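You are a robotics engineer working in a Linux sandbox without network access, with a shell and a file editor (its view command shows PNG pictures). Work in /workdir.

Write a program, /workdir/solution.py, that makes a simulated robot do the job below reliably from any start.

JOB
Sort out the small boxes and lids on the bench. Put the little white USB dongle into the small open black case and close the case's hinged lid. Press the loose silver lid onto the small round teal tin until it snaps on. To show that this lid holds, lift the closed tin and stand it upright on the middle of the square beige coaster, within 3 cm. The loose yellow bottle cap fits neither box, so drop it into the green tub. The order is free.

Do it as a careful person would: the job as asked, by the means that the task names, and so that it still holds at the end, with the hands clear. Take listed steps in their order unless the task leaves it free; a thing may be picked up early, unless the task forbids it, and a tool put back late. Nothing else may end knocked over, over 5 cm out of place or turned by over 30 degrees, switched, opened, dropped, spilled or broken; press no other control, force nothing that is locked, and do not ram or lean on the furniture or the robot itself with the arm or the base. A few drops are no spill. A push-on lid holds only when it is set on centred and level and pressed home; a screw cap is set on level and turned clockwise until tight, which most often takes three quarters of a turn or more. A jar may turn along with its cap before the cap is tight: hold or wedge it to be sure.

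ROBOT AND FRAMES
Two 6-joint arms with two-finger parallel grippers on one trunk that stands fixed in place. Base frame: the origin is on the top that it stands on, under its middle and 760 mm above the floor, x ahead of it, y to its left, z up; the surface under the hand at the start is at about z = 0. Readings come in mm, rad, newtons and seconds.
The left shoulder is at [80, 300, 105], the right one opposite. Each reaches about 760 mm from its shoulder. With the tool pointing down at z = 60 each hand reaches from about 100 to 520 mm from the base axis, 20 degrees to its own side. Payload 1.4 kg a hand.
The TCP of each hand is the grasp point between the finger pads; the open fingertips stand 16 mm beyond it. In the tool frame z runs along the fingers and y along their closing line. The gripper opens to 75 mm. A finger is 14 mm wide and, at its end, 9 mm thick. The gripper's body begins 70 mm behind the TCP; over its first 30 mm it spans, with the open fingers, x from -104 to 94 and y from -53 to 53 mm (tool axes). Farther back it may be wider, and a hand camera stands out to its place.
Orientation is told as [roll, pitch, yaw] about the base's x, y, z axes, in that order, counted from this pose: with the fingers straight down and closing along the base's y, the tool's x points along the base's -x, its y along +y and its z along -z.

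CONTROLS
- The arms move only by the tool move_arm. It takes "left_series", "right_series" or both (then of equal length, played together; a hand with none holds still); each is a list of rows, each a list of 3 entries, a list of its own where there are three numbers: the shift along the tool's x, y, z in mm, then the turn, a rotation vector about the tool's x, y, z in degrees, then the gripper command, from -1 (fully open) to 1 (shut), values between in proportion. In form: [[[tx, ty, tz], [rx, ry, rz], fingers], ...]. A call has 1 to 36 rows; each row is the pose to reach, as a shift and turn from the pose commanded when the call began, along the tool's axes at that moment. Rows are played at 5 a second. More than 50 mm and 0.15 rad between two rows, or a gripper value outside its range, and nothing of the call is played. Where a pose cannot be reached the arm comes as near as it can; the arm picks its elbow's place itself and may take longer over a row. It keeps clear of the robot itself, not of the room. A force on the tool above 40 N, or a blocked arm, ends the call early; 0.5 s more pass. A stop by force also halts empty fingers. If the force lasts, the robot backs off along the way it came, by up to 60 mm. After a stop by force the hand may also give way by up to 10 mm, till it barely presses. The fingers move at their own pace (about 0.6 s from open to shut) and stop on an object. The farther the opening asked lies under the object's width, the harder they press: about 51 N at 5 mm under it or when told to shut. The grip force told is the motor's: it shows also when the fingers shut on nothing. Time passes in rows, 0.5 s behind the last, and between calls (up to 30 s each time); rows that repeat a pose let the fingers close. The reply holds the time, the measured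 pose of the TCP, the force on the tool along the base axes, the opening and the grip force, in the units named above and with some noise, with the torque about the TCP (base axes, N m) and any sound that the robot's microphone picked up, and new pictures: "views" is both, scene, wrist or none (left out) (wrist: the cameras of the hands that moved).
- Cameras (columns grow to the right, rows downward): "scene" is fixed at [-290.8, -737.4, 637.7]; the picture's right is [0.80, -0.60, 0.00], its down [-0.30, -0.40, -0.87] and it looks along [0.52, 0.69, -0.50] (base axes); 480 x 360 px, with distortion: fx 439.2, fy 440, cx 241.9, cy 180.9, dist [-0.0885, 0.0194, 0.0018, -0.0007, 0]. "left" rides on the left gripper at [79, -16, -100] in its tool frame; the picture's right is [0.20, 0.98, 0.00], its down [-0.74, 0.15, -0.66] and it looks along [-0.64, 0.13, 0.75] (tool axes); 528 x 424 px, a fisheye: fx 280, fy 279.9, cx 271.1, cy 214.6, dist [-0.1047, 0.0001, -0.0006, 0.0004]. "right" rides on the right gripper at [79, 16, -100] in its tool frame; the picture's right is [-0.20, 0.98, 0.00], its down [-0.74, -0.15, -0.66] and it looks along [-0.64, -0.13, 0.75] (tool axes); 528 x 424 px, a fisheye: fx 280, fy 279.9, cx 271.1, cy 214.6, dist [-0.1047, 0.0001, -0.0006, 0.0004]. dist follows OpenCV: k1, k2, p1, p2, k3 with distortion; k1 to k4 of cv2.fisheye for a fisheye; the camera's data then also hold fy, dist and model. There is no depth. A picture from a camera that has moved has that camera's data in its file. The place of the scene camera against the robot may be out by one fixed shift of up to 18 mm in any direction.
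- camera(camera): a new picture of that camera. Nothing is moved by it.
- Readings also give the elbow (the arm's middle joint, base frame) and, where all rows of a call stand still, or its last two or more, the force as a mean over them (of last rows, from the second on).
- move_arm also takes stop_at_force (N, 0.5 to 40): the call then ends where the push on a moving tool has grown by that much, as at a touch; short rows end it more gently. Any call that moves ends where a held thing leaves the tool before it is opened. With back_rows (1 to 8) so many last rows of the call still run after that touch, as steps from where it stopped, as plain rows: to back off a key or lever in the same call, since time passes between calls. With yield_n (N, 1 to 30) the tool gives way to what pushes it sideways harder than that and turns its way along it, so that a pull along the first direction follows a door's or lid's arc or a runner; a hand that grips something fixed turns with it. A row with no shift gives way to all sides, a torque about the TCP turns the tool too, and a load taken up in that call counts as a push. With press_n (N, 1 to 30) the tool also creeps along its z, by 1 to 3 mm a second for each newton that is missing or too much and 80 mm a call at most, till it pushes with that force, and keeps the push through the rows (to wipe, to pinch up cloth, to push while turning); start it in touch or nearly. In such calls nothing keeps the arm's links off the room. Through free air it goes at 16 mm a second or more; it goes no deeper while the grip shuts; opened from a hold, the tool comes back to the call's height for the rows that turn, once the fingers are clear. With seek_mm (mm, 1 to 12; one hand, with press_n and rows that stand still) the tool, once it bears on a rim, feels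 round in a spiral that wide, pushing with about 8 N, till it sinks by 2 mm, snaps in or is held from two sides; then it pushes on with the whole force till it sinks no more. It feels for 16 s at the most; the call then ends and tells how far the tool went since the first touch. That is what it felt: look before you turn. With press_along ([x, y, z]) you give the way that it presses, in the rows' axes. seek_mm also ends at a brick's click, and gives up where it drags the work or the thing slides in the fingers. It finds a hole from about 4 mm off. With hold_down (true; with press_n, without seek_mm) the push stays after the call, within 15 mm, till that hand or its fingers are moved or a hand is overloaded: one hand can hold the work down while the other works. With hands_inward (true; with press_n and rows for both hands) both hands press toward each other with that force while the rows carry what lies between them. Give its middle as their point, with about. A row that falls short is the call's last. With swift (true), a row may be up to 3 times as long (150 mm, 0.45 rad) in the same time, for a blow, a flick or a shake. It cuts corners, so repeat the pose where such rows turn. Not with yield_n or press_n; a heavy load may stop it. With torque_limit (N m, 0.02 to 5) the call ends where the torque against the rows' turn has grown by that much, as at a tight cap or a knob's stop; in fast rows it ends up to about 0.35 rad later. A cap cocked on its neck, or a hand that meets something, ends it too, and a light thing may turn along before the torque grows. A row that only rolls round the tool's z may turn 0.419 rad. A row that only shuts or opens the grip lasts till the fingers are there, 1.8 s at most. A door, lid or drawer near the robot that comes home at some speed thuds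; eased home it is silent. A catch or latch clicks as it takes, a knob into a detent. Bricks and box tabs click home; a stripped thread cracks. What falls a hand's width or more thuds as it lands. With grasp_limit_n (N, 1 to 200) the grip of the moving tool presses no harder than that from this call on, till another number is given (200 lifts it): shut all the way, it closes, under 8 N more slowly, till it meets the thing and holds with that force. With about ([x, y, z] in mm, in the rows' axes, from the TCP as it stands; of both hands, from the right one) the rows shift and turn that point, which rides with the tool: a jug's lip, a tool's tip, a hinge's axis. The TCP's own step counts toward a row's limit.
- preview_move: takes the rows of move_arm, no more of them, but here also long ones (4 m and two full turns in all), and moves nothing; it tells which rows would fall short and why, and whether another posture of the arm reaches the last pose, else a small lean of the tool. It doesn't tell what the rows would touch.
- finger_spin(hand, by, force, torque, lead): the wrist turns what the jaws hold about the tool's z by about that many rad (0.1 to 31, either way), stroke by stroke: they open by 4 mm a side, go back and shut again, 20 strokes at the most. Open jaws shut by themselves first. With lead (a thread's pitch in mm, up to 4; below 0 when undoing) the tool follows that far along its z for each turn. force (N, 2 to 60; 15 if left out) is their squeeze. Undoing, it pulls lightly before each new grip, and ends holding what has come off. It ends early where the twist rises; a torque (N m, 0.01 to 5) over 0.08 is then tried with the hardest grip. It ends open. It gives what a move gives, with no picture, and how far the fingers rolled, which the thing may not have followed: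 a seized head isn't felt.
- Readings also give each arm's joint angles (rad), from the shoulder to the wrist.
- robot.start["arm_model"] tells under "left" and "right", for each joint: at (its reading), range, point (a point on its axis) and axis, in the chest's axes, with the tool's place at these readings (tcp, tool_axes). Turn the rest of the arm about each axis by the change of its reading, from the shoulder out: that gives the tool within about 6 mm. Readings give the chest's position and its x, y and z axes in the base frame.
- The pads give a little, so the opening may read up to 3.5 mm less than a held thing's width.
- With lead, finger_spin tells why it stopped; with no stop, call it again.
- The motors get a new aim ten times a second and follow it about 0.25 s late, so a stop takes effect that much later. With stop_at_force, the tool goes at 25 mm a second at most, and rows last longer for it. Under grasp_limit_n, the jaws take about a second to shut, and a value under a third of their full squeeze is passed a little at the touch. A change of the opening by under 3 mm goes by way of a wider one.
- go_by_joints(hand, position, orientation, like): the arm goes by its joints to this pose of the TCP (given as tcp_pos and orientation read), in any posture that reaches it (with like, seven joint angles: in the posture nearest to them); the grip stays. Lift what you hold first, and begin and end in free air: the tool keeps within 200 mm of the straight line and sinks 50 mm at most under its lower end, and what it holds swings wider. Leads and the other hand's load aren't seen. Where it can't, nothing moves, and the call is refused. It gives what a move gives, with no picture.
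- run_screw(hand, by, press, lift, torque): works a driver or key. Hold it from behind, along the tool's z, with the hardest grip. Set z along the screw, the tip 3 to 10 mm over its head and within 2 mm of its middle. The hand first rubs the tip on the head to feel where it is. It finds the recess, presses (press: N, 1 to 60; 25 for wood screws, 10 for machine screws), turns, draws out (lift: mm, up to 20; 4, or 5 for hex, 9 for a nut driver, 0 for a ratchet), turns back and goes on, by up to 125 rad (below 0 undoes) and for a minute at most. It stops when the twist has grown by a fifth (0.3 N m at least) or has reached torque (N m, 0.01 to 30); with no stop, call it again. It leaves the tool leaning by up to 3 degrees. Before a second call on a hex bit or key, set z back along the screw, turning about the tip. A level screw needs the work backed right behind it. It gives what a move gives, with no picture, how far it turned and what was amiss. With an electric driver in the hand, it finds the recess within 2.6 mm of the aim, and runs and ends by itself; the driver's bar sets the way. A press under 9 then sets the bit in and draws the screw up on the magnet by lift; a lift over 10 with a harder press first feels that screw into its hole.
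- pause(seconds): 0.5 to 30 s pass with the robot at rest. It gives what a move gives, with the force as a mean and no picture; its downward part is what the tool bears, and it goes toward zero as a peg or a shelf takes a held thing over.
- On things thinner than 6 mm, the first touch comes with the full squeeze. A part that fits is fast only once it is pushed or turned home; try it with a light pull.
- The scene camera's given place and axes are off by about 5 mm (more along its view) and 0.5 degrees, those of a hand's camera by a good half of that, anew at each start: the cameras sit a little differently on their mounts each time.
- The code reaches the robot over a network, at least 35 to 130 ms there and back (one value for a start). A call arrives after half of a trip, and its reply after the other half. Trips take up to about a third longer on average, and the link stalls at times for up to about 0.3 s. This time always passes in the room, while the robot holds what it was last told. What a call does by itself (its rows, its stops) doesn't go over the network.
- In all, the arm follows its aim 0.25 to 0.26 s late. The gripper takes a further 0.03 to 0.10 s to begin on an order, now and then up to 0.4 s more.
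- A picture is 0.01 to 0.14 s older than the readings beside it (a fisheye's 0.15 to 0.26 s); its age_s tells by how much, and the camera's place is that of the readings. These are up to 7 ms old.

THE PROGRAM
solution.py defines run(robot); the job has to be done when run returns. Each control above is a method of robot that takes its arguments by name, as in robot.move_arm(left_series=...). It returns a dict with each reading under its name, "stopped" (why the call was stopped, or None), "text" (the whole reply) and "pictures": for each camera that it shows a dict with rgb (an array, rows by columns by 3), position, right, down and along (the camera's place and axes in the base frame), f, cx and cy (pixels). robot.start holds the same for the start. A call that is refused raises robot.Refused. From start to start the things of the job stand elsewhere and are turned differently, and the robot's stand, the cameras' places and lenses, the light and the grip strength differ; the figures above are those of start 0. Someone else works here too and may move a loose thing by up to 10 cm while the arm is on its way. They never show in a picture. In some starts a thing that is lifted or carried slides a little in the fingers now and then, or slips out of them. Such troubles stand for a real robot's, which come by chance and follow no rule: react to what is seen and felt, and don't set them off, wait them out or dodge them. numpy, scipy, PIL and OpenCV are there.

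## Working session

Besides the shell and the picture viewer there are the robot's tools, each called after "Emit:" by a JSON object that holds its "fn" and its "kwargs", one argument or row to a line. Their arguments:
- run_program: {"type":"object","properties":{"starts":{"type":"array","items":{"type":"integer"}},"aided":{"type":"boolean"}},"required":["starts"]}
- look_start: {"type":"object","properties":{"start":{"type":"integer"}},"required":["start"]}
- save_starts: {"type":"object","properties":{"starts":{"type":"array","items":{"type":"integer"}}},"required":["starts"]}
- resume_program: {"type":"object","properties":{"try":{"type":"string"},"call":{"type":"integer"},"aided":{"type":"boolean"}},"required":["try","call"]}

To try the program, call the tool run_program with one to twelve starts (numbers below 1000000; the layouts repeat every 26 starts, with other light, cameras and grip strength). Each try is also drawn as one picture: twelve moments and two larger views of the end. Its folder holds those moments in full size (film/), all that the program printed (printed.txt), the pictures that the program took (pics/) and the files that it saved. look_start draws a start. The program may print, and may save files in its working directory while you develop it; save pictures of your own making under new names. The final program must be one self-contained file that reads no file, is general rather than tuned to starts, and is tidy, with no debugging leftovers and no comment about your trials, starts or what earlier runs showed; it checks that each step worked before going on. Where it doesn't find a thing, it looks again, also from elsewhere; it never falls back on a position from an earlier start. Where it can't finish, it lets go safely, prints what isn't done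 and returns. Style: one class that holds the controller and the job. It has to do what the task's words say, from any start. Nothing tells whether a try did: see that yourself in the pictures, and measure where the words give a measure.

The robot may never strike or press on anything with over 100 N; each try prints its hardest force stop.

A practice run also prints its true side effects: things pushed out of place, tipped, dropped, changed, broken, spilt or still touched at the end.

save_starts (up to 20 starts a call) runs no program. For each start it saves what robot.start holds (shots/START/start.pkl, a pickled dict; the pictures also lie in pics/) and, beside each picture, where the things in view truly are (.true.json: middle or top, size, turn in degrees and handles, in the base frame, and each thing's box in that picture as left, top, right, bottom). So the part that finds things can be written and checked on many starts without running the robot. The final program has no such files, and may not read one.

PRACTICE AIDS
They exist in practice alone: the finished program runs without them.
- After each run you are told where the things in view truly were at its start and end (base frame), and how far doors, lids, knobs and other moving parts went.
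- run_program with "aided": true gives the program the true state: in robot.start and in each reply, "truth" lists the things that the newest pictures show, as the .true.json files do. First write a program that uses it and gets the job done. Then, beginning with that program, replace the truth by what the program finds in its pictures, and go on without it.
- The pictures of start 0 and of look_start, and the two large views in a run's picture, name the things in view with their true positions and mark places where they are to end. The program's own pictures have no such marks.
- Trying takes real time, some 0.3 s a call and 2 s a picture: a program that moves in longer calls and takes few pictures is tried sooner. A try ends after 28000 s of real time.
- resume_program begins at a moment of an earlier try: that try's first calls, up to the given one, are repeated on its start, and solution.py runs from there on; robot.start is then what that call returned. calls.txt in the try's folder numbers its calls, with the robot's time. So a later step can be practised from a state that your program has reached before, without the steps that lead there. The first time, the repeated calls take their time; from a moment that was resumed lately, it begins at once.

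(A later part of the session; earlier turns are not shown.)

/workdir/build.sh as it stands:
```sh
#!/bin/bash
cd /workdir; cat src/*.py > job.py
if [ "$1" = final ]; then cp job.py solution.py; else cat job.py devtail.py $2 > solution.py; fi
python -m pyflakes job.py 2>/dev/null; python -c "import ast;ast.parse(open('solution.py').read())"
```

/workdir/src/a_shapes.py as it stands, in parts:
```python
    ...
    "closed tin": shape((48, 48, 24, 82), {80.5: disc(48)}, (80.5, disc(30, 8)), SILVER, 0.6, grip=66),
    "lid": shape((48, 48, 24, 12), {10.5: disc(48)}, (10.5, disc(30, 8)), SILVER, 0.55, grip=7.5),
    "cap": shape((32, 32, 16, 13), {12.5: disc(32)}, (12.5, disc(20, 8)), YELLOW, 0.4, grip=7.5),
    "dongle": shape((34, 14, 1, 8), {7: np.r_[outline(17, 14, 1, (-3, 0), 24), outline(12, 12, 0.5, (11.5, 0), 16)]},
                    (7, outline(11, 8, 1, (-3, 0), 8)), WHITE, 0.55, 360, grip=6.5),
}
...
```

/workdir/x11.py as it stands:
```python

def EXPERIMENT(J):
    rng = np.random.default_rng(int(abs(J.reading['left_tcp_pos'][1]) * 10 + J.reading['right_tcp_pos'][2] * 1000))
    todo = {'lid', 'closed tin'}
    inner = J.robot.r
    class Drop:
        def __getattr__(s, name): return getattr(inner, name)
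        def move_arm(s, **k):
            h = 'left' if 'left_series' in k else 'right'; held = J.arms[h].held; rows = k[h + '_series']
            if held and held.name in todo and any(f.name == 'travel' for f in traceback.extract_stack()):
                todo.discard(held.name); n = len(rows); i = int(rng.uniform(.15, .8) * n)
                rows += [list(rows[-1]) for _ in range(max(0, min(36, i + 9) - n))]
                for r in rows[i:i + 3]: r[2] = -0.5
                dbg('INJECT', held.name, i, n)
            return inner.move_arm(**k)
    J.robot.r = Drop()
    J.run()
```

```bash
cd /workdir && cat src/d_find.py src/e_plan.py
```

```text
    # ------------------------------------------------------------------ finding things

    def blocks(self, ignore=None):
        """The things on the bench as upright blocks: name, place, yaw and size."""
        for name, thing in self.things.items():
            if name != ignore:
                yield name, thing.place, thing.yaw, SHAPES[name].size
            if name != ignore and name == "open case":
                for y, size in OPEN_LID:
                    yield "case lid", thing.place + turn(UP * thing.yaw) @ (0, y, 0), thing.yaw, size

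    def unhidden(self, name, view):
        """Mask of where a view could show the named thing; the boxes can hide a small one."""
        mask = view.clear.copy()
        for other, place, yaw, size in self.blocks("coaster"):
            if name in SMALL and other not in SMALL:
                corners = self.pixels_of(view, place + hull(size) @ turn(UP * yaw).T)
                cv2.fillConvexPoly(mask, cv2.convexHull(corners.astype(np.int32)), 0)
        return mask

    def evidence(self, name, views, points, step):
        """Edge direction (as a doubled angle) and colour match on a level grid, pooled over views."""
        total = np.zeros(points.shape[:2] + (3,), np.float32)
        weights = np.full(points.shape[:2], 1e-4, np.float32)
        for view in views:
            pixels = self.pixels_of(view, points)
            footprint = self.footprint(view, points)
            seen = cv2.erode(sample(self.unhidden(name, view), pixels), np.ones((3, 3))) * (footprint < 3.5)
            if not seen.any():
                continue
            image = sample(view.tones, pixels)
            across, along = np.gradient(blur(image, max(0.5, 0.6 / step)), step, axis=(0, 1))
            xx, yy, xy = (np.mean(a * b, 2) for a, b in ((across, across), (along, along), (across, along)))
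            strength = xx + yy + (0.035 / np.maximum(footprint, 0.8)) ** 2
            weight = seen / np.maximum(footprint, 0.8) ** 2
            signs = np.dstack([(xx - yy) / strength, 2 * xy / strength, colour_match(image, SHAPES[name].colour)])
            total += weight[..., None] * signs
            weights += weight
        return np.moveaxis(total / weights[..., None], 2, 0).copy()

    def floor_under(self, name, points):
        """The height on which the named thing would rest at these points: the bench or the coaster."""
        coaster, size = self.things.get("coaster"), SHAPES["coaster"].size
        if coaster is None or not SHAPES[name].grip:
            return np.zeros(points.shape[:-1])
        return size[3] * (outside(points, coaster.place, coaster.yaw, size) < 0)

    def scan(self, name, views, area, floor, step, yaws):
        """The best fit of a shape that rests on this floor with its middle in the area."""
        look = SHAPES[name]
        pad = int(max(norm(edge[:, :2]).max() for edge in look.edges.values()) / step) + 3
        points = self.grid(area + pad * step * np.array([-1, 1, -1, 1]), floor, step)
        fields = {height: self.evidence(name, views, points + height * UP, step) for height in look.edges}
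        middles = points[pad:-pad, pad:-pad]
        rests = self.floor_under(name, middles) == floor
        for x, y, size in FIXTURES:
            rests &= outside(middles, (x, y, 0), 0.0, size) > 0

        def shifted(height, points, yaw):
            offsets = np.rint(points[:, :2] @ turn(UP * yaw)[:2, :2].T / step).astype(int) + pad
            return [fields[height][:, i:i + rests.shape[0], j:j + rests.shape[1]] for i, j in offsets]

        fits = []
        for yaw in yaws:
            edges = np.zeros(rests.shape, np.float32)
            for height, edge in look.edges.items():
                for field, angle in zip(shifted(height, edge, yaw), 2 * (edge[:, 2] + yaw)):
                    edges += field[0] * np.float32(np.cos(angle)) + field[1] * np.float32(np.sin(angle))
            colour = sum(field[2] for field in shifted(*look.patch, yaw)) / len(look.patch[1])
            score = rests * edges / sum(map(len, look.edges.values())) * np.minimum(colour / 0.5, 1)
            best = np.unravel_index(score.argmax(), score.shape)
            fits.append(Record(place=middles[best].copy(), yaw=yaw, score=float(score[best])))
        return max(fits, key=lambda fit: fit.score)

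    def search(self, name, views, near=None, within=0, swing=180):
        """Where the named thing shows best in these views: on the whole bench, or near an earlier find."""
        def around(place, reach):
            return np.repeat(place[:2], 2) + reach * np.array([-1, 1, -1, 1])

        period = SHAPES[name].period
        swing = min(swing, period / 2)
        turns = np.radians(np.arange(-swing, swing + 1, 6)) + (near.yaw if near else 0)
        area = around(near.place, within) if near else np.array([50.0, 460.0, -600.0, 500.0])
        fits = []
        for floor in np.unique(self.floor_under(name, self.grid(area, 0.0, 4))):
            part = around(self.things["coaster"].place, 72) if floor and not near else area
            rough = self.scan(name, views, part, floor, GRAIN, turns)
            yaws = rough.yaw + np.radians(np.arange(-6, 7) if period else [0])
            fits.append(self.scan(name, views, around(rough.place, 4), floor, 0.4, yaws))
        return max(fits, key=lambda fit: fit.score)

    def thing(self, name):
        if name not in self.things:
            raise RuntimeError(f"the {name} was not found")
        return self.things[name]

    def look(self, hand):
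        """Take a wrist picture and tie it into the map."""
        view = self.add_view(hand, self.photograph(hand))
        for search in (8, 3):
            self.link_views([len(self.views) - 1], search)
            self.adjust((5, 0.8, 0.8) if search > 3 else (0.8, 0.8))
        held = self.arms[hand].held
        if held and held.name in ("lid", "closed tin"):
            self.measure_lid(hand, view)
        return view

    def in_sight(self, name, view):
        """The share of a thing's outline that this view shows well."""
        thing = self.things[name]
        height, edge = next(iter(SHAPES[name].edges.items()))
        points = thing.place + at_height(edge, height) @ turn(UP * thing.yaw).T
        seen = sample(self.unhidden(name, view), self.pixels_of(view, points)[None])[0]
        return np.mean(seen * (self.footprint(view, points) < 1.5))

    def follow(self, name, view):
        """Bring a thing's place up to date from one view; tell whether the view shows it."""
        least = SHAPES[name].least
        found = self.search(name, [view], self.things[name], 8, 12)
        if found.score < 1.3 * least:
            elsewhere = self.search(name, [view], self.things[name], 130)
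            found = elsewhere if elsewhere.score > max(found.score, least) + 0.1 else found
        if found.score > least:
            self.things[name] = found
        return found.score > least

    def shows_inside(self, box, name, view):
        """Whether the view shows a patch of the named thing's colour through the mouth of a box."""
        thing, size = self.things[box], SHAPES[box].size
        points = self.grid(np.repeat(thing.place[:2], 2) + (-80, 80, -80, 80), WALL + SHAPES[name].size[3], 1.0)
        mouth = points + (view.place - points) * (size[3] - points[..., 2:]) / (view.place[2] - points[..., 2:])
        inner = np.maximum(*(outside(spots, thing.place, thing.yaw, size) for spots in (points, mouth))) < -WALL - 1
        pixels = self.pixels_of(view, points)
        match = colour_match(sample(view.tones, pixels), SHAPES[name].colour) * sample(view.clear, pixels) * inner
        return cv2.blur(match, (6, 6)).max() > 0.8

    def shows_tin(self, view, foot, up=UP):
        """Whether the view shows the teal bands of a tin that stands, or hangs, with its foot there."""
        facing = np.arctan2(*(view.place - foot)[1::-1]) + np.linspace(-0.8, 0.8, 9)
        ring = 23 * np.c_[np.cos(facing), np.sin(facing)]
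        points = foot + at_height(ring, 0) + np.array([8, 12, 55, 60])[:, None, None] * up
        return colour_match(sample(view.tones, self.pixels_of(view, points)), TEAL).mean() > 0.25

    def measure_lid(self, hand, view):
        """Notice if the lid, alone or on its tin, has slid or turned between the pads."""
        arm = self.arms[hand]
        held = arm.held
        height, = SHAPES[held.name].edges
        ring = at_height(disc(2), 0)
        spokes = np.r_[ring, ring[ring[:, 0] < -0.5]]       # the top edge, and the skirt's edge toward the camera
        drop = np.where(np.arange(len(spokes)) < len(ring), 0, -10.3)[:, None] * UP
        lit = (spokes[:, 0] < -0.5) & (drop[:, 2] == 0)
        tones = blur(view.tones, 0.8)
        top = held.foot + height * bearing(0, held.tilt)[2]

        def contrast(trials, width):
            inner, outer = (trials[:, None, :3] + (radius * spokes + drop) @ bearing(0, trials[:, 3])
                            for radius in (24.4 - width, 24.4 + width))
            rise = np.subtract(*(sample(tones, project(view.lens, (points - arm.eye) @ arm.eye_axes))
                                 for points in (inner, outer)))
            return np.tanh(3 * np.where(lit, rise.mean(2), np.abs(rise).mean(2))).mean(1)

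        best = np.r_[top, held.tilt]
        for spans, count, width in (((12, 12, 0.45), 25, 1.0), ((1.5, 1.5, 0.06), 13, 0.5)):
            x, z, tilt = (steps.ravel() for steps in np.meshgrid(*np.outer(spans, np.linspace(-1, 1, count))))
            trials = best + np.c_[x, 0 * x, z, tilt]
            score = np.concatenate([contrast(batch, width) for batch in np.split(trials, count)])
            score -= 0.004 * np.hypot(x, z) + 0.2 * np.abs(tilt)
            best = trials[score.argmax()]
        tilt = best[3] if abs(best[3] - held.tilt) > 0.12 else held.tilt
        if score.max() > 0.3 and (norm(best[:3] - top) > 2.5 or tilt != held.tilt):
            arm.held = self.hold(held.name, best[:3] - height * bearing(0, tilt)[2], tilt, held.width)

    def mount_cameras(self):
        """Fit each camera to its hand, trying other stretches of the wall until the fingers show well."""
        for hand, heading in product(HANDS, (0, 20, -20)):
            if not self.arms[hand].mounted:
                self.travel(hand, self.posture(hand, *np.add(FACING_WALL, (0, heading, 0, 0, 0, 0))))
                self.arms[hand].mounted = self.fit_camera_mount(hand, self.photograph(hand))

    def survey(self, swing):
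        """Picture the whole bench from above, with all postures swung by an angle, and calibrate on it."""
        for hand in HANDS:
            self.park(self.other(hand))
            for pose in SURVEY + (0, swing, 0, 2 * swing, 0, 0):
                self.travel(hand, self.posture(hand, *pose))
                self.add_view(hand, self.photograph(hand))
        self.park(HANDS[1])
        if not self.calibrate():
            for arm in self.arms.values():
                arm.flaws = np.zeros(len(FLAWS))
            raise RuntimeError("the pictures of the bench do not fit together")

    def find_things(self):
        """Search all views for every thing; what has been done to the boxes tells their look-alikes apart."""
        self.things = {}
        for name, look in SHAPES.items():
            found = self.search(name, self.views)
            if found.score > look.least:
                self.things[name] = found
        if not self.dongle_stowed:
            self.things.pop("shut case", None)
        if all(name in self.things for name in CASES):
            del self.things[min(CASES, key=lambda name: self.things[name].score)]
        if "lid" in self.things:
            self.lid_pressed = self.lid_proven = False
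        self.things.pop("open tin" if self.lid_pressed else "closed tin", None)

    def take_stock(self, swing):
        """Map the bench anew, and look again from elsewhere if the coaster or one of the three boxes is missing."""
        self.mount_cameras()
        self.views, self.matches, self.things = [], {}, {}
        for more in (0, -11 if swing > 0 else 11):
            self.survey(swing + more)
            self.find_things()
            if len(self.things.keys() - SMALL) == 4:
                break

    # ------------------------------------------------------------------ planning

    @staticmethod
    def other(hand):
        return HANDS[hand == HANDS[0]]

    def posture(self, hand, radius, heading, height, yaw, pitch, roll):
        """Joints for a pose told about the arm's own foot, in degrees that count toward the middle."""
        heading, yaw, roll = np.radians([heading, yaw, roll]) * MIRROR[hand]
        facing = turn(UP * heading)
        place = self.arms[hand].point[0] * (1, 1, 0) + facing @ (radius, 0, height)
        q, _ = self.solve(hand, place, facing @ turn([roll, 0, 0]) @ turn([0, np.radians(pitch), 0]) @ bearing(yaw, 0))
        return np.clip(q, *(self.arms[hand].limits + (0.04, -0.04)).T)

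    def hand_points(self, hand, opening):
        """Points on the fingers, the gripper's body and its camera, in the tool frame."""
        fingers = [self.finger_points(opening, side) for side in (-1, 1)]
        between = [(points + np.roll(points, 2 * len(FINGER), 0)) / 2 for points in fingers]
        body = self.grid((-104, 100, -54, 55), -70.0, 18).reshape(-1, 3)
        camera = self.arms[hand].eye + self.grid((-18, 19, -20, 21), 25.0, 18).reshape(-1, 3)
        wrist = at_height(outline(90, 90, 45, (-55, 0), 8), -190)
        return np.concatenate(fingers + between + [body, camera, wrist])

    @staticmethod
    def hold(name, foot, tilt, width):
        """A thing in the fingers: the middle of its foot in the tool frame, and the tilt that keeps it level."""
        points = foot + hull(SHAPES[name].size) @ bearing(0, tilt)
        return Record(name=name, width=width, foot=foot, tilt=tilt, points=points)

    def clearance(self, points, ignore=None, within=None):
        """The least distance from each set of points to what stands on the bench; within a box, to its walls."""
        fixtures = [("fixture", np.array([x, y, 0]), 0.0, size) for x, y, size in FIXTURES]
        least = np.inf
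        for name, place, yaw, size in [*fixtures, *self.blocks(ignore)]:
            aside = outside(points, place, yaw, size)
            aside = -aside - WALL if name == within else aside
            above = points[..., 2] - place[2] - size[3]
            distance = np.hypot(np.maximum(aside, 0), np.maximum(above, 0)) + np.minimum(np.maximum(aside, above), 0)
            least = np.minimum(least, distance.min(-1))
        return least

    def choose(self, hands, path, opening, anchor=PINCH, yaws=YAWS, tilts=TILTS, leans=0.0, **exempt):
        """The best hand and bearing of the tool for taking its anchor point along a path.

        The merit is about 2.5 for an easy plan, and below UNFIT where the hand would run into
        something or does not reach.
        """
        yaw, tilt = (values.ravel() for values in np.meshgrid(yaws, tilts))
        axes = bearing(yaw, tilt + np.broadcast_to(leans, len(path))[:, None])
        places = np.asarray(path)[:, None] - axes @ anchor
        options = []
        for hand in hands:
            q, margin = self.solve(hand, places, axes)
            points = places[..., None, :] + self.hand_points(hand, opening) @ np.swapaxes(axes, -1, -2)
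            room, margin = self.clearance(points, **exempt).min(0), margin.min(0)
            detour = np.abs(q[0] - self.read_joints(hand)).max(-1)
            merit = (np.minimum(room, 8) / 4 + np.minimum(room, 25) / 40 + 6 * np.minimum(margin - 0.15, 0)
                     - 1.5 * np.abs(tilt) - 0.1 * np.abs(q[-1, :, 5]) - 0.1 * np.abs(q[-1, :, 0])
                     + 0.3 * (detour < 0.2) - 10 * (room < -3) - 100 * (margin < 0.03))
            k = merit.argmax()
            options.append(Record(hand=hand, axes=bearing(yaw[k], tilt[k]), tilt=tilt[k], anchor=anchor, path=path,
                                  opening=opening, q=q[0, k], merit=merit[k], room=room[k]))
        return max(options, key=lambda option: option.merit)

    def yaws_facing(self, name):
        """Yaws that keep the camera, and the flat of the fingers, off the hinge side of the case."""
        return self.thing(name).yaw + YAWS[:13] if name == "open case" else YAWS

    def grasp_plan(self, name, goal, onward):
        """The grasp from which the hand also gets on best with the thing, and can look at its goal."""
        thing, look = self.thing(name), SHAPES[name]
        options = []
        for skew, width, shift, drawback in DONGLE_GRIPS if name == "dongle" else [(0, look.size[1], 0, 0)]:
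            yaws = thing.yaw + np.radians([skew, skew + 180]) if look.period else YAWS
            spot = thing.place + turn(UP * thing.yaw) @ (shift, 0, 0)
            for hand, tilt in product(HANDS, TILTS):
                grip = look.grip + 7 * abs(np.sin(tilt))
                path = [spot + z * UP for z in (max(60, look.size[3] + 30), look.size[3] + 16, grip)]
                plan = self.choose([hand], path, width + LEEWAY, yaws=yaws, tilts=[tilt], ignore=name)
                plan.held = self.hold(name, PINCH - grip * bearing(0, tilt)[2], tilt, width)
                plan.merit -= drawback
                options.append(plan)
        blind = {hand: self.vantage_plan(goal, [hand]).merit < UNFIT for hand in HANDS}

        def overall(plan):
            return plan.merit + max(onward(plan.hand, plan.held).merit - 4 * blind[plan.hand], -8)

        return max(sorted(options, key=lambda plan: -plan.merit)[:14], key=overall)

    def vantage_plan(self, name, hands=HANDS, aside=50):
        """A pose from which the camera looks steeply down on a thing, past the fingers and their load."""
        spot = self.thing(name).place + (TALLEST + 12) * UP
        return self.choose(hands, [spot], 50, np.array([aside, 0, TIP]), self.yaws_facing(name))

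    def filling_plan(self, box, hand, held):
        """The way into a box, as deep as its walls allow and a little off its hinge side."""
        thing, rim = self.thing(box), SHAPES[box].size[3]
        spot = thing.place + turn(UP * thing.yaw) @ (0, -3, 0)
        for depth in (10, 4, -4):
            plan = self.choose([hand], [spot + z * UP for z in (rim + 28, rim + 10, rim - depth)], held.width + 8,
                               held.foot, tilts=[held.tilt], ignore=held.name, within=box)
            if plan.room > 4:
                break
        plan.merit += depth / 30
        return plan

    def closing_plan(self):
        """The way down behind the open lid of the case and over its hinge."""
        case = self.thing("open case")
        angles = np.radians(np.arange(100, 15, -10))
        arc = HINGE + turn(np.outer(angles, (-1, 0, 0))) @ (0, -42, 16)
        path = case.place + np.r_[[(0, 70, 110), (0, 70, 72)], arc, [(0, -12, 56)]] @ turn(UP * case.yaw).T
        return self.choose(HANDS, path, 0, yaws=self.yaws_facing("open case"), ignore="open case")

    def capping_plan(self, hand, held):
        """The way of the lid onto the tin, first slanted and then level."""
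        path = [self.thing("open tin").place + z * UP for z in (100, 80, 90, LID_SEAT)]
        return self.choose([hand], path, held.width + LEEWAY, held.foot, tilts=[held.tilt],
                           leans=[HOOK, HOOK, 0, 0], ignore="open tin")

    def standing_plan(self, spot, hand, held):
        """The way straight down to a spot where the held thing is to stand."""
        path = [spot + z * UP for z in (30, 10, 0)]
        return self.choose([hand], path, held.width + LEEWAY, held.foot, tilts=[held.tilt], ignore=held.name)

    def free_spot(self):
        """A bare place near the middle of the bench, where both hands reach."""
        spots = self.grid((150, 400, -300, 300), 0.0, 15).reshape(-1, 3)
        return spots[np.argmax(10 * np.minimum(self.clearance(spots[:, None]), 65) - norm(spots - (260, 0, 0)))]
```

```bash
cd /workdir && cat src/f_move.py src/g_job.py
```

```text
    # ------------------------------------------------------------------ moving

    def play(self, hand, places, axes, rest=2, **options):
        """Send poses, as the robot reads them, in as many calls as they need; tell what stopped them."""
        arm = self.arms[hand]
        grip = float(np.clip(1 - 2 * arm.opening / OPEN, -1, 1))
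        poses = list(zip(places, axes)) + [(places[-1], axes[-1])] * rest
        for first in range(0, len(poses), 36):
            start, start_axes = arm.aim
            batch = poses[first:first + 36]
            rows = [[((place - start) @ start_axes).tolist(),
                     np.degrees(turn_between(start_axes, frame) @ start_axes).tolist(), grip] for place, frame in batch]
            self.reading = self.robot.move_arm(**{hand + "_series": rows}, **options)
            self.snapped |= "snap" in str(self.reading.get("heard"))
            stopped = self.reading["stopped"] or next((key for key in self.reading if "out of reach" in key), "")
            arm.aim = self.read_pose(hand) if stopped else batch[-1]
            if "row's line" in stopped:     # after a touch the command stays on that line, as far as the tool got
                row = min(int(re.search(r"row (\d+)", stopped)[1]), len(batch)) - 1
                line = np.linspace(batch[row - 1][0] if row else start, batch[row][0], 20)
                arm.aim = line[norm(line - arm.aim[0]).argmin()], batch[row][1]
            if arm.held and ("left the tool" in stopped or self.read_gap(hand) < 0.4 * arm.held.width):
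                name, arm.held = arm.held.name, None
                raise RuntimeError(f"the {name} slipped out of the fingers")
            if stopped:
                return stopped
        return ""

    @staticmethod
    def require_free(stopped):
        if stopped:
            raise RuntimeError(f"a move was cut short: {stopped}")

    def stay(self, hand, rows, **options):
        place, axes = self.arms[hand].aim
        return self.play(hand, [place], [axes], rows - 1, **options)

    def photograph(self, hand):
        self.stay(hand, 2, views="wrist")
        return self.reading["pictures"][hand]

    def set_fingers(self, hand, opening):
        arm = self.arms[hand]
        if opening != arm.opening:
            arm.opening, arm.held = opening, None
            self.stay(hand, 6)

    def aimed_joints(self, hand):
        """The joints that belong to the pose last commanded."""
        arm = self.arms[hand]
        q = self.read_joints(hand)
        place, axes = self.tool_pose(hand, q)
        read, read_axes = self.read_pose(hand)
        return self.solve(hand, place + arm.aim[0] - read, axes @ read_axes.T @ arm.aim[1], q)[0]

    def trim(self, hand):
        """After a free move, allow from now on for a share of what the tool rests off its aim."""
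        arm = self.arms[hand]
        (place, axes), (read, read_axes) = arm.aim, self.read_pose(hand)
        arm.aim = (place + read) / 2, turn(turn_between(axes, read_axes) / 3) @ axes

    def aim_at(self, hand, q, rest):
        place, axes, _, _ = self.chain(hand, q)
        return self.play(hand, [place], [axes], rest)

    def run_through(self, hand, corners, step, **options):
        """Move through postures, straight in the joints, easing in and out."""
        corners = np.array([self.aimed_joints(hand), *corners])
        fine = np.concatenate([np.linspace(a, b, 12)[:-1] for a, b in zip(corners, corners[1:])] + [corners[-1:]])
        places, axes, _, _ = self.chain(hand, fine)
        effort = np.maximum(norm(np.diff(places, axis=0)) / step,
                            norm(turn_between(axes[:-1], axes[1:])) / min(0.12, step / 80))
        run = np.r_[0, np.cumsum(effort + 1e-9)]
        paces = np.ones(int(np.ceil(run[-1])) + 1)
        paces[[0, -1]] = 0.5
        spots = np.cumsum(paces) / paces.sum() * run[-1]
        places, axes, _, _ = self.chain(hand, np.stack([np.interp(spots, run, joint) for joint in fine.T], 1))
        return self.play(hand, places, axes, **options)

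    def raised(self, hand, q):
        """The posture lifted to each cruising height, leaning outward where the wrist needs it."""
        place, axes = self.tool_pose(hand, q)
        leans = turn(-np.arange(0, 0.9, 0.1)[:, None] * self.chain(hand, q)[3][1])
        lifts = np.maximum(CRUISE - place[2], 0)
        options, margin = self.solve(hand, place + lifts[:, None, None] * UP, leans @ axes, q)
        return options[np.arange(len(lifts)), (margin > 0.02).argmax(1)]

    def travel(self, hand, goal):
        """Go to a posture over everything in the way; what the hand holds stays as low as it may."""
        arm = self.arms[hand]
        points = self.hand_points(hand, self.read_gap(hand))
        if arm.held:
            points = np.r_[points, arm.held.points]
        routes = np.linspace(self.raised(hand, self.read_joints(hand)), self.raised(hand, goal), 20)
        places, axes = self.tool_pose(hand, routes)
        swept = places[..., None, :] + points @ np.swapaxes(axes, -1, -2)
        room = self.clearance(swept).min(0)
        if not arm.held and norm(places[0, 0, :2] - places[-1, 0, :2]) > 60:
            room = np.minimum(room, swept[..., 2].min((0, 2)) - TALLEST)
        best = np.argmax(np.minimum(room, 18) - CRUISE / 50)
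        self.require_free(self.run_through(hand, [routes[0, best], routes[-1, best], goal], 25 if arm.held else 40))
        self.trim(hand)

    def park(self, hand):
        goal = self.posture(hand, *PARK)
        if np.abs(goal - self.read_joints(hand)).max() > 0.15:
            self.travel(hand, goal)

    def anchor_place(self, plan):
        place, axes = self.tool_pose(plan.hand, self.read_joints(plan.hand))
        return place + axes @ plan.anchor

    def slide(self, plan, path, step=12, lean=0.0, **options):
        """Take the plan's anchor point along straight lines, leaning the tool about it; tell what stopped it."""
        q = self.read_joints(plan.hand)
        present = turn_between(plan.axes, self.tool_pose(plan.hand, q)[1]) @ plan.axes[:, 1]
        corners = np.c_[[self.anchor_place(plan), *path], [present] + [lean] * len(path)]
        fine = np.concatenate([np.linspace(a, b, 4)[1:] for a, b in zip(corners, corners[1:])])
        axes = plan.axes @ turn(fine[:, 3:] * (0, 1, 0))
        q, margin = self.solve(plan.hand, fine[:, :3] - axes @ plan.anchor, axes, q)
        if margin.min() < 0:
            raise RuntimeError(f"the {plan.hand} hand does not reach that far")
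        return self.run_through(plan.hand, q, step, **options)

    def move(self, plan, path, step=12, lean=0.0):
        self.require_free(self.slide(plan, path, step, lean))
        self.trim(plan.hand)

    def settle(self, plan, target, lean=0.0):
        """Go to the target and work off what the joints' friction leaves of the way."""
        for _ in range(4):
            self.move(plan, [target], 8, lean)
            if norm(self.anchor_place(plan) - target) < 1.2:
                break

    def touch_down(self, plan, target, step=2.5):
        """Lower gently until something bears the hand; tell how far above the target that is."""
        short = np.inf
        for _ in range(5):                  # the joints' friction can feign a touch as the arm sets off
            self.slide(plan, [target], step, stop_at_force=6)
            before, short = short, self.anchor_place(plan)[2] - target[2]
            if short < 3.5 or before - short < 0.8:
                break
        return short

    def press_till_snap(self, plan):
        """Push straight down, harder and harder, with an aim that allows for the give of each joint."""
        hand = plan.hand
        rest = self.aimed_joints(hand)
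        tcp, axes, points, directions = self.chain(hand, self.read_joints(hand))
        torques = np.cross(directions, tcp + axes @ plan.anchor - points) @ -UP / 1000
        softness = SOFTNESS + self.arms[hand].flaws[6:12]
        for force in range(8, 40, 5):
            if self.aim_at(hand, rest + softness * torques * force, 2) or self.snapped:
                break
            if self.anchor_place(plan)[2] < plan.path[-1][2] - 7:
                raise RuntimeError("nothing bears the lid")
        self.aim_at(hand, rest, 2)

    # ------------------------------------------------------------------ handling things

    def hover(self, name, plan):
        """Take the hand to where a plan begins, and set its fingers if they are empty."""
        if plan.merit < UNFIT:
            raise RuntimeError(f"no hand gets at the {name}")
        self.park(self.other(plan.hand))
        self.travel(plan.hand, plan.q)
        if not self.arms[plan.hand].held:
            self.set_fingers(plan.hand, plan.opening)

    def approach(self, name, planner):
        """Hover as planned and look; plan anew for as long as things turn out to lie elsewhere."""
        plan = planner()
        for attempt in range(5):
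            self.hover(name, plan)
            view = self.look(plan.hand)
            for other in [key for key in self.things if key != name and self.in_sight(key, view) > 0.9]:
                self.follow(other, view)
            place = self.things[name].place
            if self.in_sight(name, view) > 0.6 and not self.follow(name, view):
                raise RuntimeError(f"the {name} is not where it was")
            old, plan = plan, planner()
            if plan.merit < UNFIT or norm(self.things[name].place - place) > 10:
                continue
            if plan.hand == old.hand and np.abs(plan.q - old.q).max() < 0.2:
                return plan
            if attempt >= 2:                # plans of like merit may take turns without end
                self.hover(name, plan)
                return plan
        raise RuntimeError(f"the {name} does not stay put")

    def pick_up(self, name, goal, onward):
        """Grasp a thing with the hand that can take it on from there, lift it and return that hand."""
        plan = self.approach(name, lambda: self.grasp_plan(name, goal, onward))
        hand, width = plan.hand, plan.held.width
        self.set_fingers(hand, plan.opening)
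        self.move(plan, plan.path[1:2])
        self.settle(plan, plan.path[2])
        self.set_fingers(hand, 0)
        if not width - 7 < self.read_gap(hand) < width + 4:
            self.set_fingers(hand, max(plan.opening, self.read_gap(hand) + 6))
            raise RuntimeError(f"the fingers missed the {name}")
        place, axes = self.tool_pose(hand, self.read_joints(hand))
        foot = (np.r_[plan.path[2][:2], self.things.pop(name).place[2]] - place) @ axes * (1, 0, 1)
        self.arms[hand].held = self.hold(name, foot, plan.tilt, width)
        self.lifted.add(name)
        self.move(plan, [plan.path[2] + 28 * UP], 8)
        return hand

    def stand_down(self, plan):
        """Lower what the hand holds until it stands, let go and rise clear of it."""
        self.move(plan, plan.path[1:2])
        self.touch_down(plan, plan.path[2] - 2 * UP)
        self.set_fingers(plan.hand, plan.opening)
        self.move(plan, [plan.path[2] + 40 * UP])

    def recover(self):
        """Set down whatever a hand still holds, on a bare place, and take the hands out of the way."""
        for hand, arm in self.arms.items():
            try:
                if arm.held:
                    plan = self.standing_plan(self.free_spot(), hand, arm.held)
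                    self.travel(hand, plan.q)
                    self.stand_down(plan)
                self.park(hand)
                self.set_fingers(hand, OPEN)
            except self.setbacks as trouble:
                print(f"Setback: {trouble}")

    def lies_in(self, name, box):
        """Look into a box and tell whether the thing is there."""
        self.approach(box, lambda: self.vantage_plan(box))
        return self.shows_inside(box, name, self.views[-1])

    def put_away(self, name, box):
        """Put a small thing into an open box, unless an earlier attempt has left it there."""
        if self.lies_in(name, box) and name in self.lifted:
            return
        hand = self.pick_up(name, box, lambda hand, held: self.filling_plan(box, hand, held))
        self.approach(box, lambda: self.vantage_plan(box, [hand]))
        plan = self.filling_plan(box, hand, self.arms[hand].held)
        self.hover(box, plan)
        self.settle(plan, plan.path[1])
        self.touch_down(plan, plan.path[2])
        self.set_fingers(hand, plan.opening)
        self.move(plan, plan.path[:1])
        if not self.lies_in(name, box):
            raise RuntimeError(f"the {name} did not land in the {box}")

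    def close_case(self):
        """Sweep the lid over with shut fingers, press it down and see that the case is shut."""
        plan = self.approach("open case", self.closing_plan)
        self.move(plan, plan.path[:2])
        self.move(plan, plan.path[2:], 5)
        short = self.touch_down(plan, plan.path[-1] - 13 * UP, 0.5)
        self.move(plan, [plan.path[-1] + 40 * UP])
        plan = self.vantage_plan("open case")
        self.hover("case", plan)
        view = self.look(plan.hand)
        still_open, shut = (self.search(name, [view], self.things["open case"], 25, 30) for name in CASES)
        if short > 9 or shut.score < max(still_open.score, SHAPES["shut case"].least):
            raise RuntimeError("the lid of the case did not shut")
        del self.things["open case"]
        self.things["shut case"] = shut

    def seat_lid(self, hand):
        """Hook the slanted lid over the rim, draw it home and level it; return the plan if it went on."""
        arm = self.arms[hand]
        self.approach("open tin", lambda: self.vantage_plan("open tin", [hand]))
        plan = self.capping_plan(hand, arm.held)
        self.hover("open tin", plan)
        tin = self.things["open tin"]
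        if not self.shows_tin(self.look(hand), tin.place):
            return None
        plan.anchor = arm.held.foot
        plan.axes = plan.axes @ turn([0, arm.held.tilt - plan.tilt, 0])
        sideways = plan.axes[:, 1]
        low_side = np.cross(UP, sideways)
        self.move(plan, [tin.place + 13 * low_side + z * UP for z in (96, 84)], 5, HOOK)
        self.settle(plan, tin.place + 12 * low_side + HOOKING[0][1] * UP, HOOK)
        self.snapped = False
        for shift, height, slant in HOOKING:
            self.require_free(self.slide(plan, [tin.place + shift * low_side + height * UP], 2, slant * HOOK))
        tin.place = np.r_[self.anchor_place(plan)[:2], tin.place[2]]
        if self.touch_down(plan, tin.place + (LID_SEAT - 1) * UP) < 5.5:
            return plan
        loose = tin.place + 83 * UP
        self.move(plan, [loose + shake * sideways for shake in (3, -3, 3, -3, 0)] + [loose + 17 * UP], 5)
        return None

    def cap_tin(self):
        """Set the lid on the tin and press it home; lifting the tin afterwards is the check."""
        hand = self.pick_up("lid", "open tin", self.capping_plan)
        plan = self.seat_lid(hand) or self.seat_lid(hand)
        if not plan:
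            raise RuntimeError("the lid does not go onto the tin")
        self.lid_pressed = True
        self.press_till_snap(plan)
        self.set_fingers(hand, plan.opening)
        self.things["closed tin"] = self.things.pop("open tin")
        self.move(plan, [self.things["closed tin"].place + 100 * UP])

    def stand_tin(self):
        """Lift the tin by its lid, which shows that the lid holds, and stand it on the coaster."""
        def onto_coaster(hand, held):
            return self.standing_plan(self.thing("coaster").place + SHAPES["coaster"].size[3] * UP, hand, held)

        tin = self.thing("closed tin")
        hand = self.pick_up("closed tin", "coaster", onto_coaster)
        arm = self.arms[hand]
        view = self.look(hand)
        place, axes = self.tool_pose(hand, view.q + view.play)
        if not self.shows_tin(view, place + axes @ arm.held.foot, axes @ bearing(0, arm.held.tilt)[2]):
            self.things["open tin"], self.lid_pressed = tin, False
            arm.held = self.hold("lid", PINCH * (1, 0, 0) + (TIP + 1) * UP, arm.held.tilt, arm.held.width)
            raise RuntimeError("the lid came off the tin")
        self.lid_proven = True
        plan = self.approach("coaster", lambda: onto_coaster(hand, arm.held))
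        self.stand_down(plan)
        self.things["closed tin"] = Record(place=plan.path[2], yaw=0.0, score=0.0)

    # ------------------------------------------------------------------ the job

    def see_to_cap(self):
        self.put_away("cap", "tub")

    def see_to_case(self):
        if not (self.dongle_stowed and "shut case" in self.things):
            self.put_away("dongle", "open case")
            self.dongle_stowed = True
            self.close_case()

    def tin_is_centred(self):
        return norm((self.thing("closed tin").place - self.thing("coaster").place)[:2]) < 20

    def see_to_tin(self):
        if "closed tin" not in self.things:
            self.cap_tin()
        if not (self.lid_proven and self.tin_is_centred()):
            self.stand_tin()
            self.approach("closed tin", lambda: self.vantage_plan("closed tin", aside=28))
            if not (self.follow("coaster", self.views[-1]) and self.tin_is_centred()):
                raise RuntimeError("the tin is not on the middle of the coaster")

    def run(self):
        """Do the chores in turn; after a setback, map the bench anew and leave that chore for last."""
        chores = [("the yellow cap is not in the tub", self.see_to_cap),
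                  ("the dongle is not shut in the case", self.see_to_case),
                  ("the tin does not stand closed on the coaster", self.see_to_tin)]
        for attempt in range(ROUNDS):
            try:
                self.take_stock((0, 7, -7)[attempt % 3])
                while chores:
                    chores[0][1]()
                    del chores[0]
            except self.setbacks as trouble:
                print(f"Setback: {trouble}")
                chores = chores[1:] + chores[:1]
            self.recover()
            if not chores:
                break
        for shortfall, _ in chores:
            print(f"Not done: {shortfall}.")


def run(robot):
    Job(robot).run()
```

```bash
cd /workdir && cat devtail.py brief.py; cat t30a.txt | head -40
```

```text
# ---- development harness
import pickle, time, traceback, copy
np.set_printoptions(precision=1, suppress=True, linewidth=200)
_out = open('debug.txt', 'w')
def dbg(*a):
    print(*a, file=_out); _out.flush()
_print = print
def print(*a, **k):
    if 'file' in k: return _print(*a, **k)
    _print(*a); dbg('PRINT', *a)
class Spy:
    def __init__(s, r): s.r = r; s.start = r.start; s.Refused = r.Refused; s.n = 0; s.job = None; s.log = []
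    def __getattr__(s, name):
        def call(**k):
            res = getattr(s.r, name)(**k); s.n += 1
            if name == 'move_arm':
                h = 'left' if 'left_series' in k else 'right'; rows = k[h + '_series']
                q = np.array(res[h + '_joint angles'])[JOINTS]; p, R = s.job.tool_pose(h, q)
                extra = {a: b for a, b in res.items() if not a.startswith(('left_', 'right_', 'chest')) and a not in ('t', 'text', 'pictures', 'truth', 'stopped') and 'joints allow' not in a}
                who = '<'.join(f.name for f in traceback.extract_stack()[-3:-9:-1] if f.name not in ('wrap', 'run_through', 'stay', 'slide', 'aim_at', 'photograph'))
                dbg('%3d t%.0f %s %s n%d' % (s.n, res['t'], h[0], '<'.join(who.split('<')[:2]), len(rows)), {a: b for a, b in k.items() if 'series' not in a} or '', 'tcp', p, 'z', np.degrees(R[:2, 2]), 'F', np.array(res[h + '_wrist_force']), 'gap', res[h + '_finger_gap'], (res['stopped'] or '')[:75], extra or '')
            s.log.append((name, k, {a: b for a, b in res.items() if a != 'pictures'}))
            return res
        return call
def _trace(name, show):
    f = getattr(Job, name)
    def wrap(self, *a, **k):
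        t = time.time(); r = f(self, *a, **k); dbg('      *', name, show(self, a, k, r), '%.1fs' % (time.time() - t)); return r
    setattr(Job, name, wrap)
_trace('search', lambda s, a, k, r: '%s %dv %s -> %s yaw %.0f score %.2f' % (a[0], len(a[1]), a[3:], r.place, np.degrees(r.yaw), r.score))
_trace('approach', lambda s, a, k, r: '%s: %s yaw %.0f tilt %.0f merit %.2f room %.1f end %s' % (a[0], r.hand, np.degrees(np.arctan2(-r.axes[0, 1], r.axes[1, 1])), np.degrees(r.tilt), r.merit, r.room, r.path[-1]))
_trace('measure_lid', lambda s, a, k, r: '0.00 foot %s tilt %.1f' % (s.arms[a[0]].held.foot, np.degrees(s.arms[a[0]].held.tilt)))
_trace('pick_up', lambda s, a, k, r: '%s foot %s tilt %.1f gap %.1f' % (a[0], s.arms[r].held.foot, np.degrees(s.arms[r].held.tilt), s.read_gap(r)))
_trace('shows_tin', lambda s, a, k, r: '%.2f' % r)
_trace('shows_inside', lambda s, a, k, r: '%s %s' % (a[1], r))
_trace('touch_down', lambda s, a, k, r: '%.1f' % r)
_trace('look', lambda s, a, k, r: 'view %d matches %d play %s' % (len(s.views) - 1, sum(len(m) for p, m in s.matches.items() if len(s.views) - 1 in p), np.degrees(r.play).round(2).tolist()))
_trace('calibrate', lambda s, a, k, r: '%s %s' % (r, [np.degrees(s.arms[h].flaws[:6]) for h in HANDS]))
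_trace('fit_camera_mount', lambda s, a, k, r: '%s %s' % (r, s.arms[a[0]].eye))
_add = Job.add_view; _all = []
def add_view(self, hand, picture):
    v = _add(self, hand, picture); v.call = self.robot.n; v.held = copy.deepcopy(self.arms[hand].held); v.gap = self.read_gap(hand); v.things = dict(self.things); _all.append(v); return v
Job.add_view = add_view
def _shrink(v):
    if v.tones is not None:
        v.base = (np.log(v.lens['rgb'][0, 0].astype(np.float32) + 8) - v.tones[0, 0]); v.tones = v.grain = None; v.clear = v.clear.astype(np.uint8); v.bare = v.bare.astype(np.uint8)
def _grow(v):
    v.tones = (np.log(v.lens['rgb'].astype(np.float32) + 8) - v.base if v.tones is None else v.tones).astype(np.float16)
_stock = Job.take_stock
def take_stock(self, *a):
    for v in self.views: _shrink(v)
    self.views = []
    return _stock(self, *a)
Job.take_stock = take_stock
RESUME = None
EXPERIMENT = Job.run
def run(robot):
    spy = Spy(robot)
    if RESUME:
        d, _ = pickle.load(open('/workdir/runs/%s/state.pkl' % RESUME[0], 'rb')); job = spy.job = Job.__new__(Job); job.__dict__.update(d)
        job.robot = spy; job.setbacks = (RuntimeError, robot.Refused); job.reading = robot.start; spy.n = RESUME[1]
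        later = [v for v in job.views if v.call > RESUME[1]]
        job.views = [v for v in job.views if v.call <= RESUME[1]]; job.matches = {k: m for k, m in job.matches.items() if max(k) < len(job.views)}
        if later: job.things = later[0].things
        for v in job.views: _grow(v)
        job.__dict__.setdefault('lid_pressed', False); job.snapped = False
        job.matches = {}
        for v in job.views: job.map_grain(v)
        job.link_views(range(len(job.views)), 3); job.adjust((1, .8, .8))
        for h in HANDS:
            a = job.arms[h]; a.aim = job.read_pose(h); a.held = None; a.opening = round(job.read_gap(h))
    else:
        job = spy.job = Job(spy)
    try:
        EXPERIMENT(job)
    except Exception:
        print(traceback.format_exc()[-1500:])
    finally:
        job.views = [v for v in job.views if not any(v is w for w in _all)] + _all; job.setbacks = None
        for v in job.views: _shrink(v)
        import resource; dbg('MAXRSS', resource.getrusage(resource.RUSAGE_SELF).ru_maxrss // 1024)
        pickle.dump(({k: v for k, v in job.__dict__.items() if k != 'robot'}, spy.log), open('state.pkl', 'wb'))
"""python brief.py RUN : one-screen summary per try"""
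import sys,glob,re
for d in sorted(glob.glob('runs/%s*'%sys.argv[1])):
    L=open(d+'/debug.txt').read().split('\n');o=[];F=0;sv=[];lastlid=''
    for l in L:
        m=re.search(r'search (.+) 14v.*score (\S+)',l)
        if m: sv.append(m[1].replace(' ','')[:6]+m[2][1:]);continue
        if sv and '*' not in l: o.append('['+' '.join(sv)+']');sv=[]
        m=re.search(r'F \[(.*?)\]',l)
        if m:
            f=sum(float(x)**2 for x in m[1].split())**.5
            if f>9 and 'press_till' not in l and 'touch_down' not in l: o.append('F%.0f@%s:%s'%(f,l.split()[0],l.split()[3]))
            elif 'press_till' in l: F=max(F,f)
        if 'heard' in l: o.append(re.search(r"'heard': '?([^'}]*)",l)[1]+'@%s:%s'%(l.split()[0],l.split()[3].split('<')[0])+('/%.0fN'%F if 'press_till' in l else ''))
        if 'PRINT' in l: o.append('\n   !!'+l[5:150]+'\n  ')
        m=re.search(r'\* approach (.*): (\w)\w+ yaw \S+ tilt (\S+) merit \S+ room (\S+)',l)
        if m: a='%s:%s%s'%(m[1].split()[-1],m[2],'' if m[3] in('0','-0') else m[3]);sc=re.search(r'score (\S+)',last)[1][1:];o.append(a+sc)
        if '* search' in l: last=l
        m=re.search(r'\* measure_lid (\S+) foot \[(.*)\] tilt (\S+)',l)
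        if m:
            x=m[2].split();t='(%s,%s,%s)'%(x[0],x[2],m[3])
            if t!=lastlid: o.append(t)
            lastlid=t
        m=re.search(r'\* (shows_tin|touch_down) (\S+)',l)
        if m and m[2]!='1.00': o.append(m[1][0].upper()+m[2])
        m=re.search(r'\* shows_inside \w+ (\S+)',l)
        if m: o.append(m[1][:1])
        m=re.search(r'look view \d+ matches (\d+) play (.*) ',l)
        if m and (int(m[1])<40 or max(map(abs,eval(m[2])))>.3): o.append('WEAK%s'%m[1])
        if 'calibrate False' in l or 'mount False' in l: o.append(l.strip()[:30])
    print(d[5:],' '.join(o))
```

```bash
cd /workdir && sed -i "s/todo = {'lid', 'closed tin'}/todo = {'lid', 'cap', 'dongle'}/" x11.py && sed -i 's/SILVER, 0.55, grip=7.5/SILVER, 0.5, grip=7.5/; s/WHITE, 0.55, 360, grip=6.5/WHITE, 0.5, 360, grip=6.5/' src/a_shapes.py && grep -n '"lid": shape\|WHITE, 0.5' src/a_shapes.py && cat t30.py && ./build.sh dev x11.py && df -h /workdir | tail -1 && free -m
```

```text
72:    "lid": shape((48, 48, 24, 12), {10.5: disc(48)}, (10.5, disc(30, 8)), SILVER, 0.5, grip=7.5),
75:                    (7, outline(11, 8, 1, (-3, 0), 8)), WHITE, 0.5, 360, grip=6.5),
from sv import *
area=np.array([50.0, 460.0, -600.0, 500.0])
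for r in sys.argv[2:]:
    J=state(r)
    if sys.argv[1]=='first': V=J.views[:16 if r>'031' else 14];T=J.views[len(V)].things
    else: V=J.views[-16:];T=J.things
    J.things={k:v for k,v in T.items() if k not in SMALL};o=[]
    for n in ('lid','dongle') if sys.argv[1]=='first' else ('lid',):
        J.__dict__.pop('floor_under',None)
        t=J.search(n,V)
        yaws=np.radians(np.arange(0,360,12)) if n=='dongle' else [0]
        J.floor_under=lambda name,p:1.*(norm((p-t.place)[...,:2])<45)
        f=J.scan(n,V,area,0,1.5,yaws)
        f=J.scan(n,V,np.repeat(f.place[:2],2)+4*np.array([-1,1,-1,1]),0,.4,f.yaw+np.radians([-4,0,4]))
        o.append('%s %.2f@%d,%d/%.2f@%d,%d'%(n,t.score,*t.place[:2],f.score,*f.place[:2]))
    print(r,' '.join(o),flush=True)
/dev/vda        252G  4.4G   77G   6% /
               total        used        free      shared  buff/cache   available
Mem:            3991         351        3024          13         848        3640
Swap:              0           0           0
```

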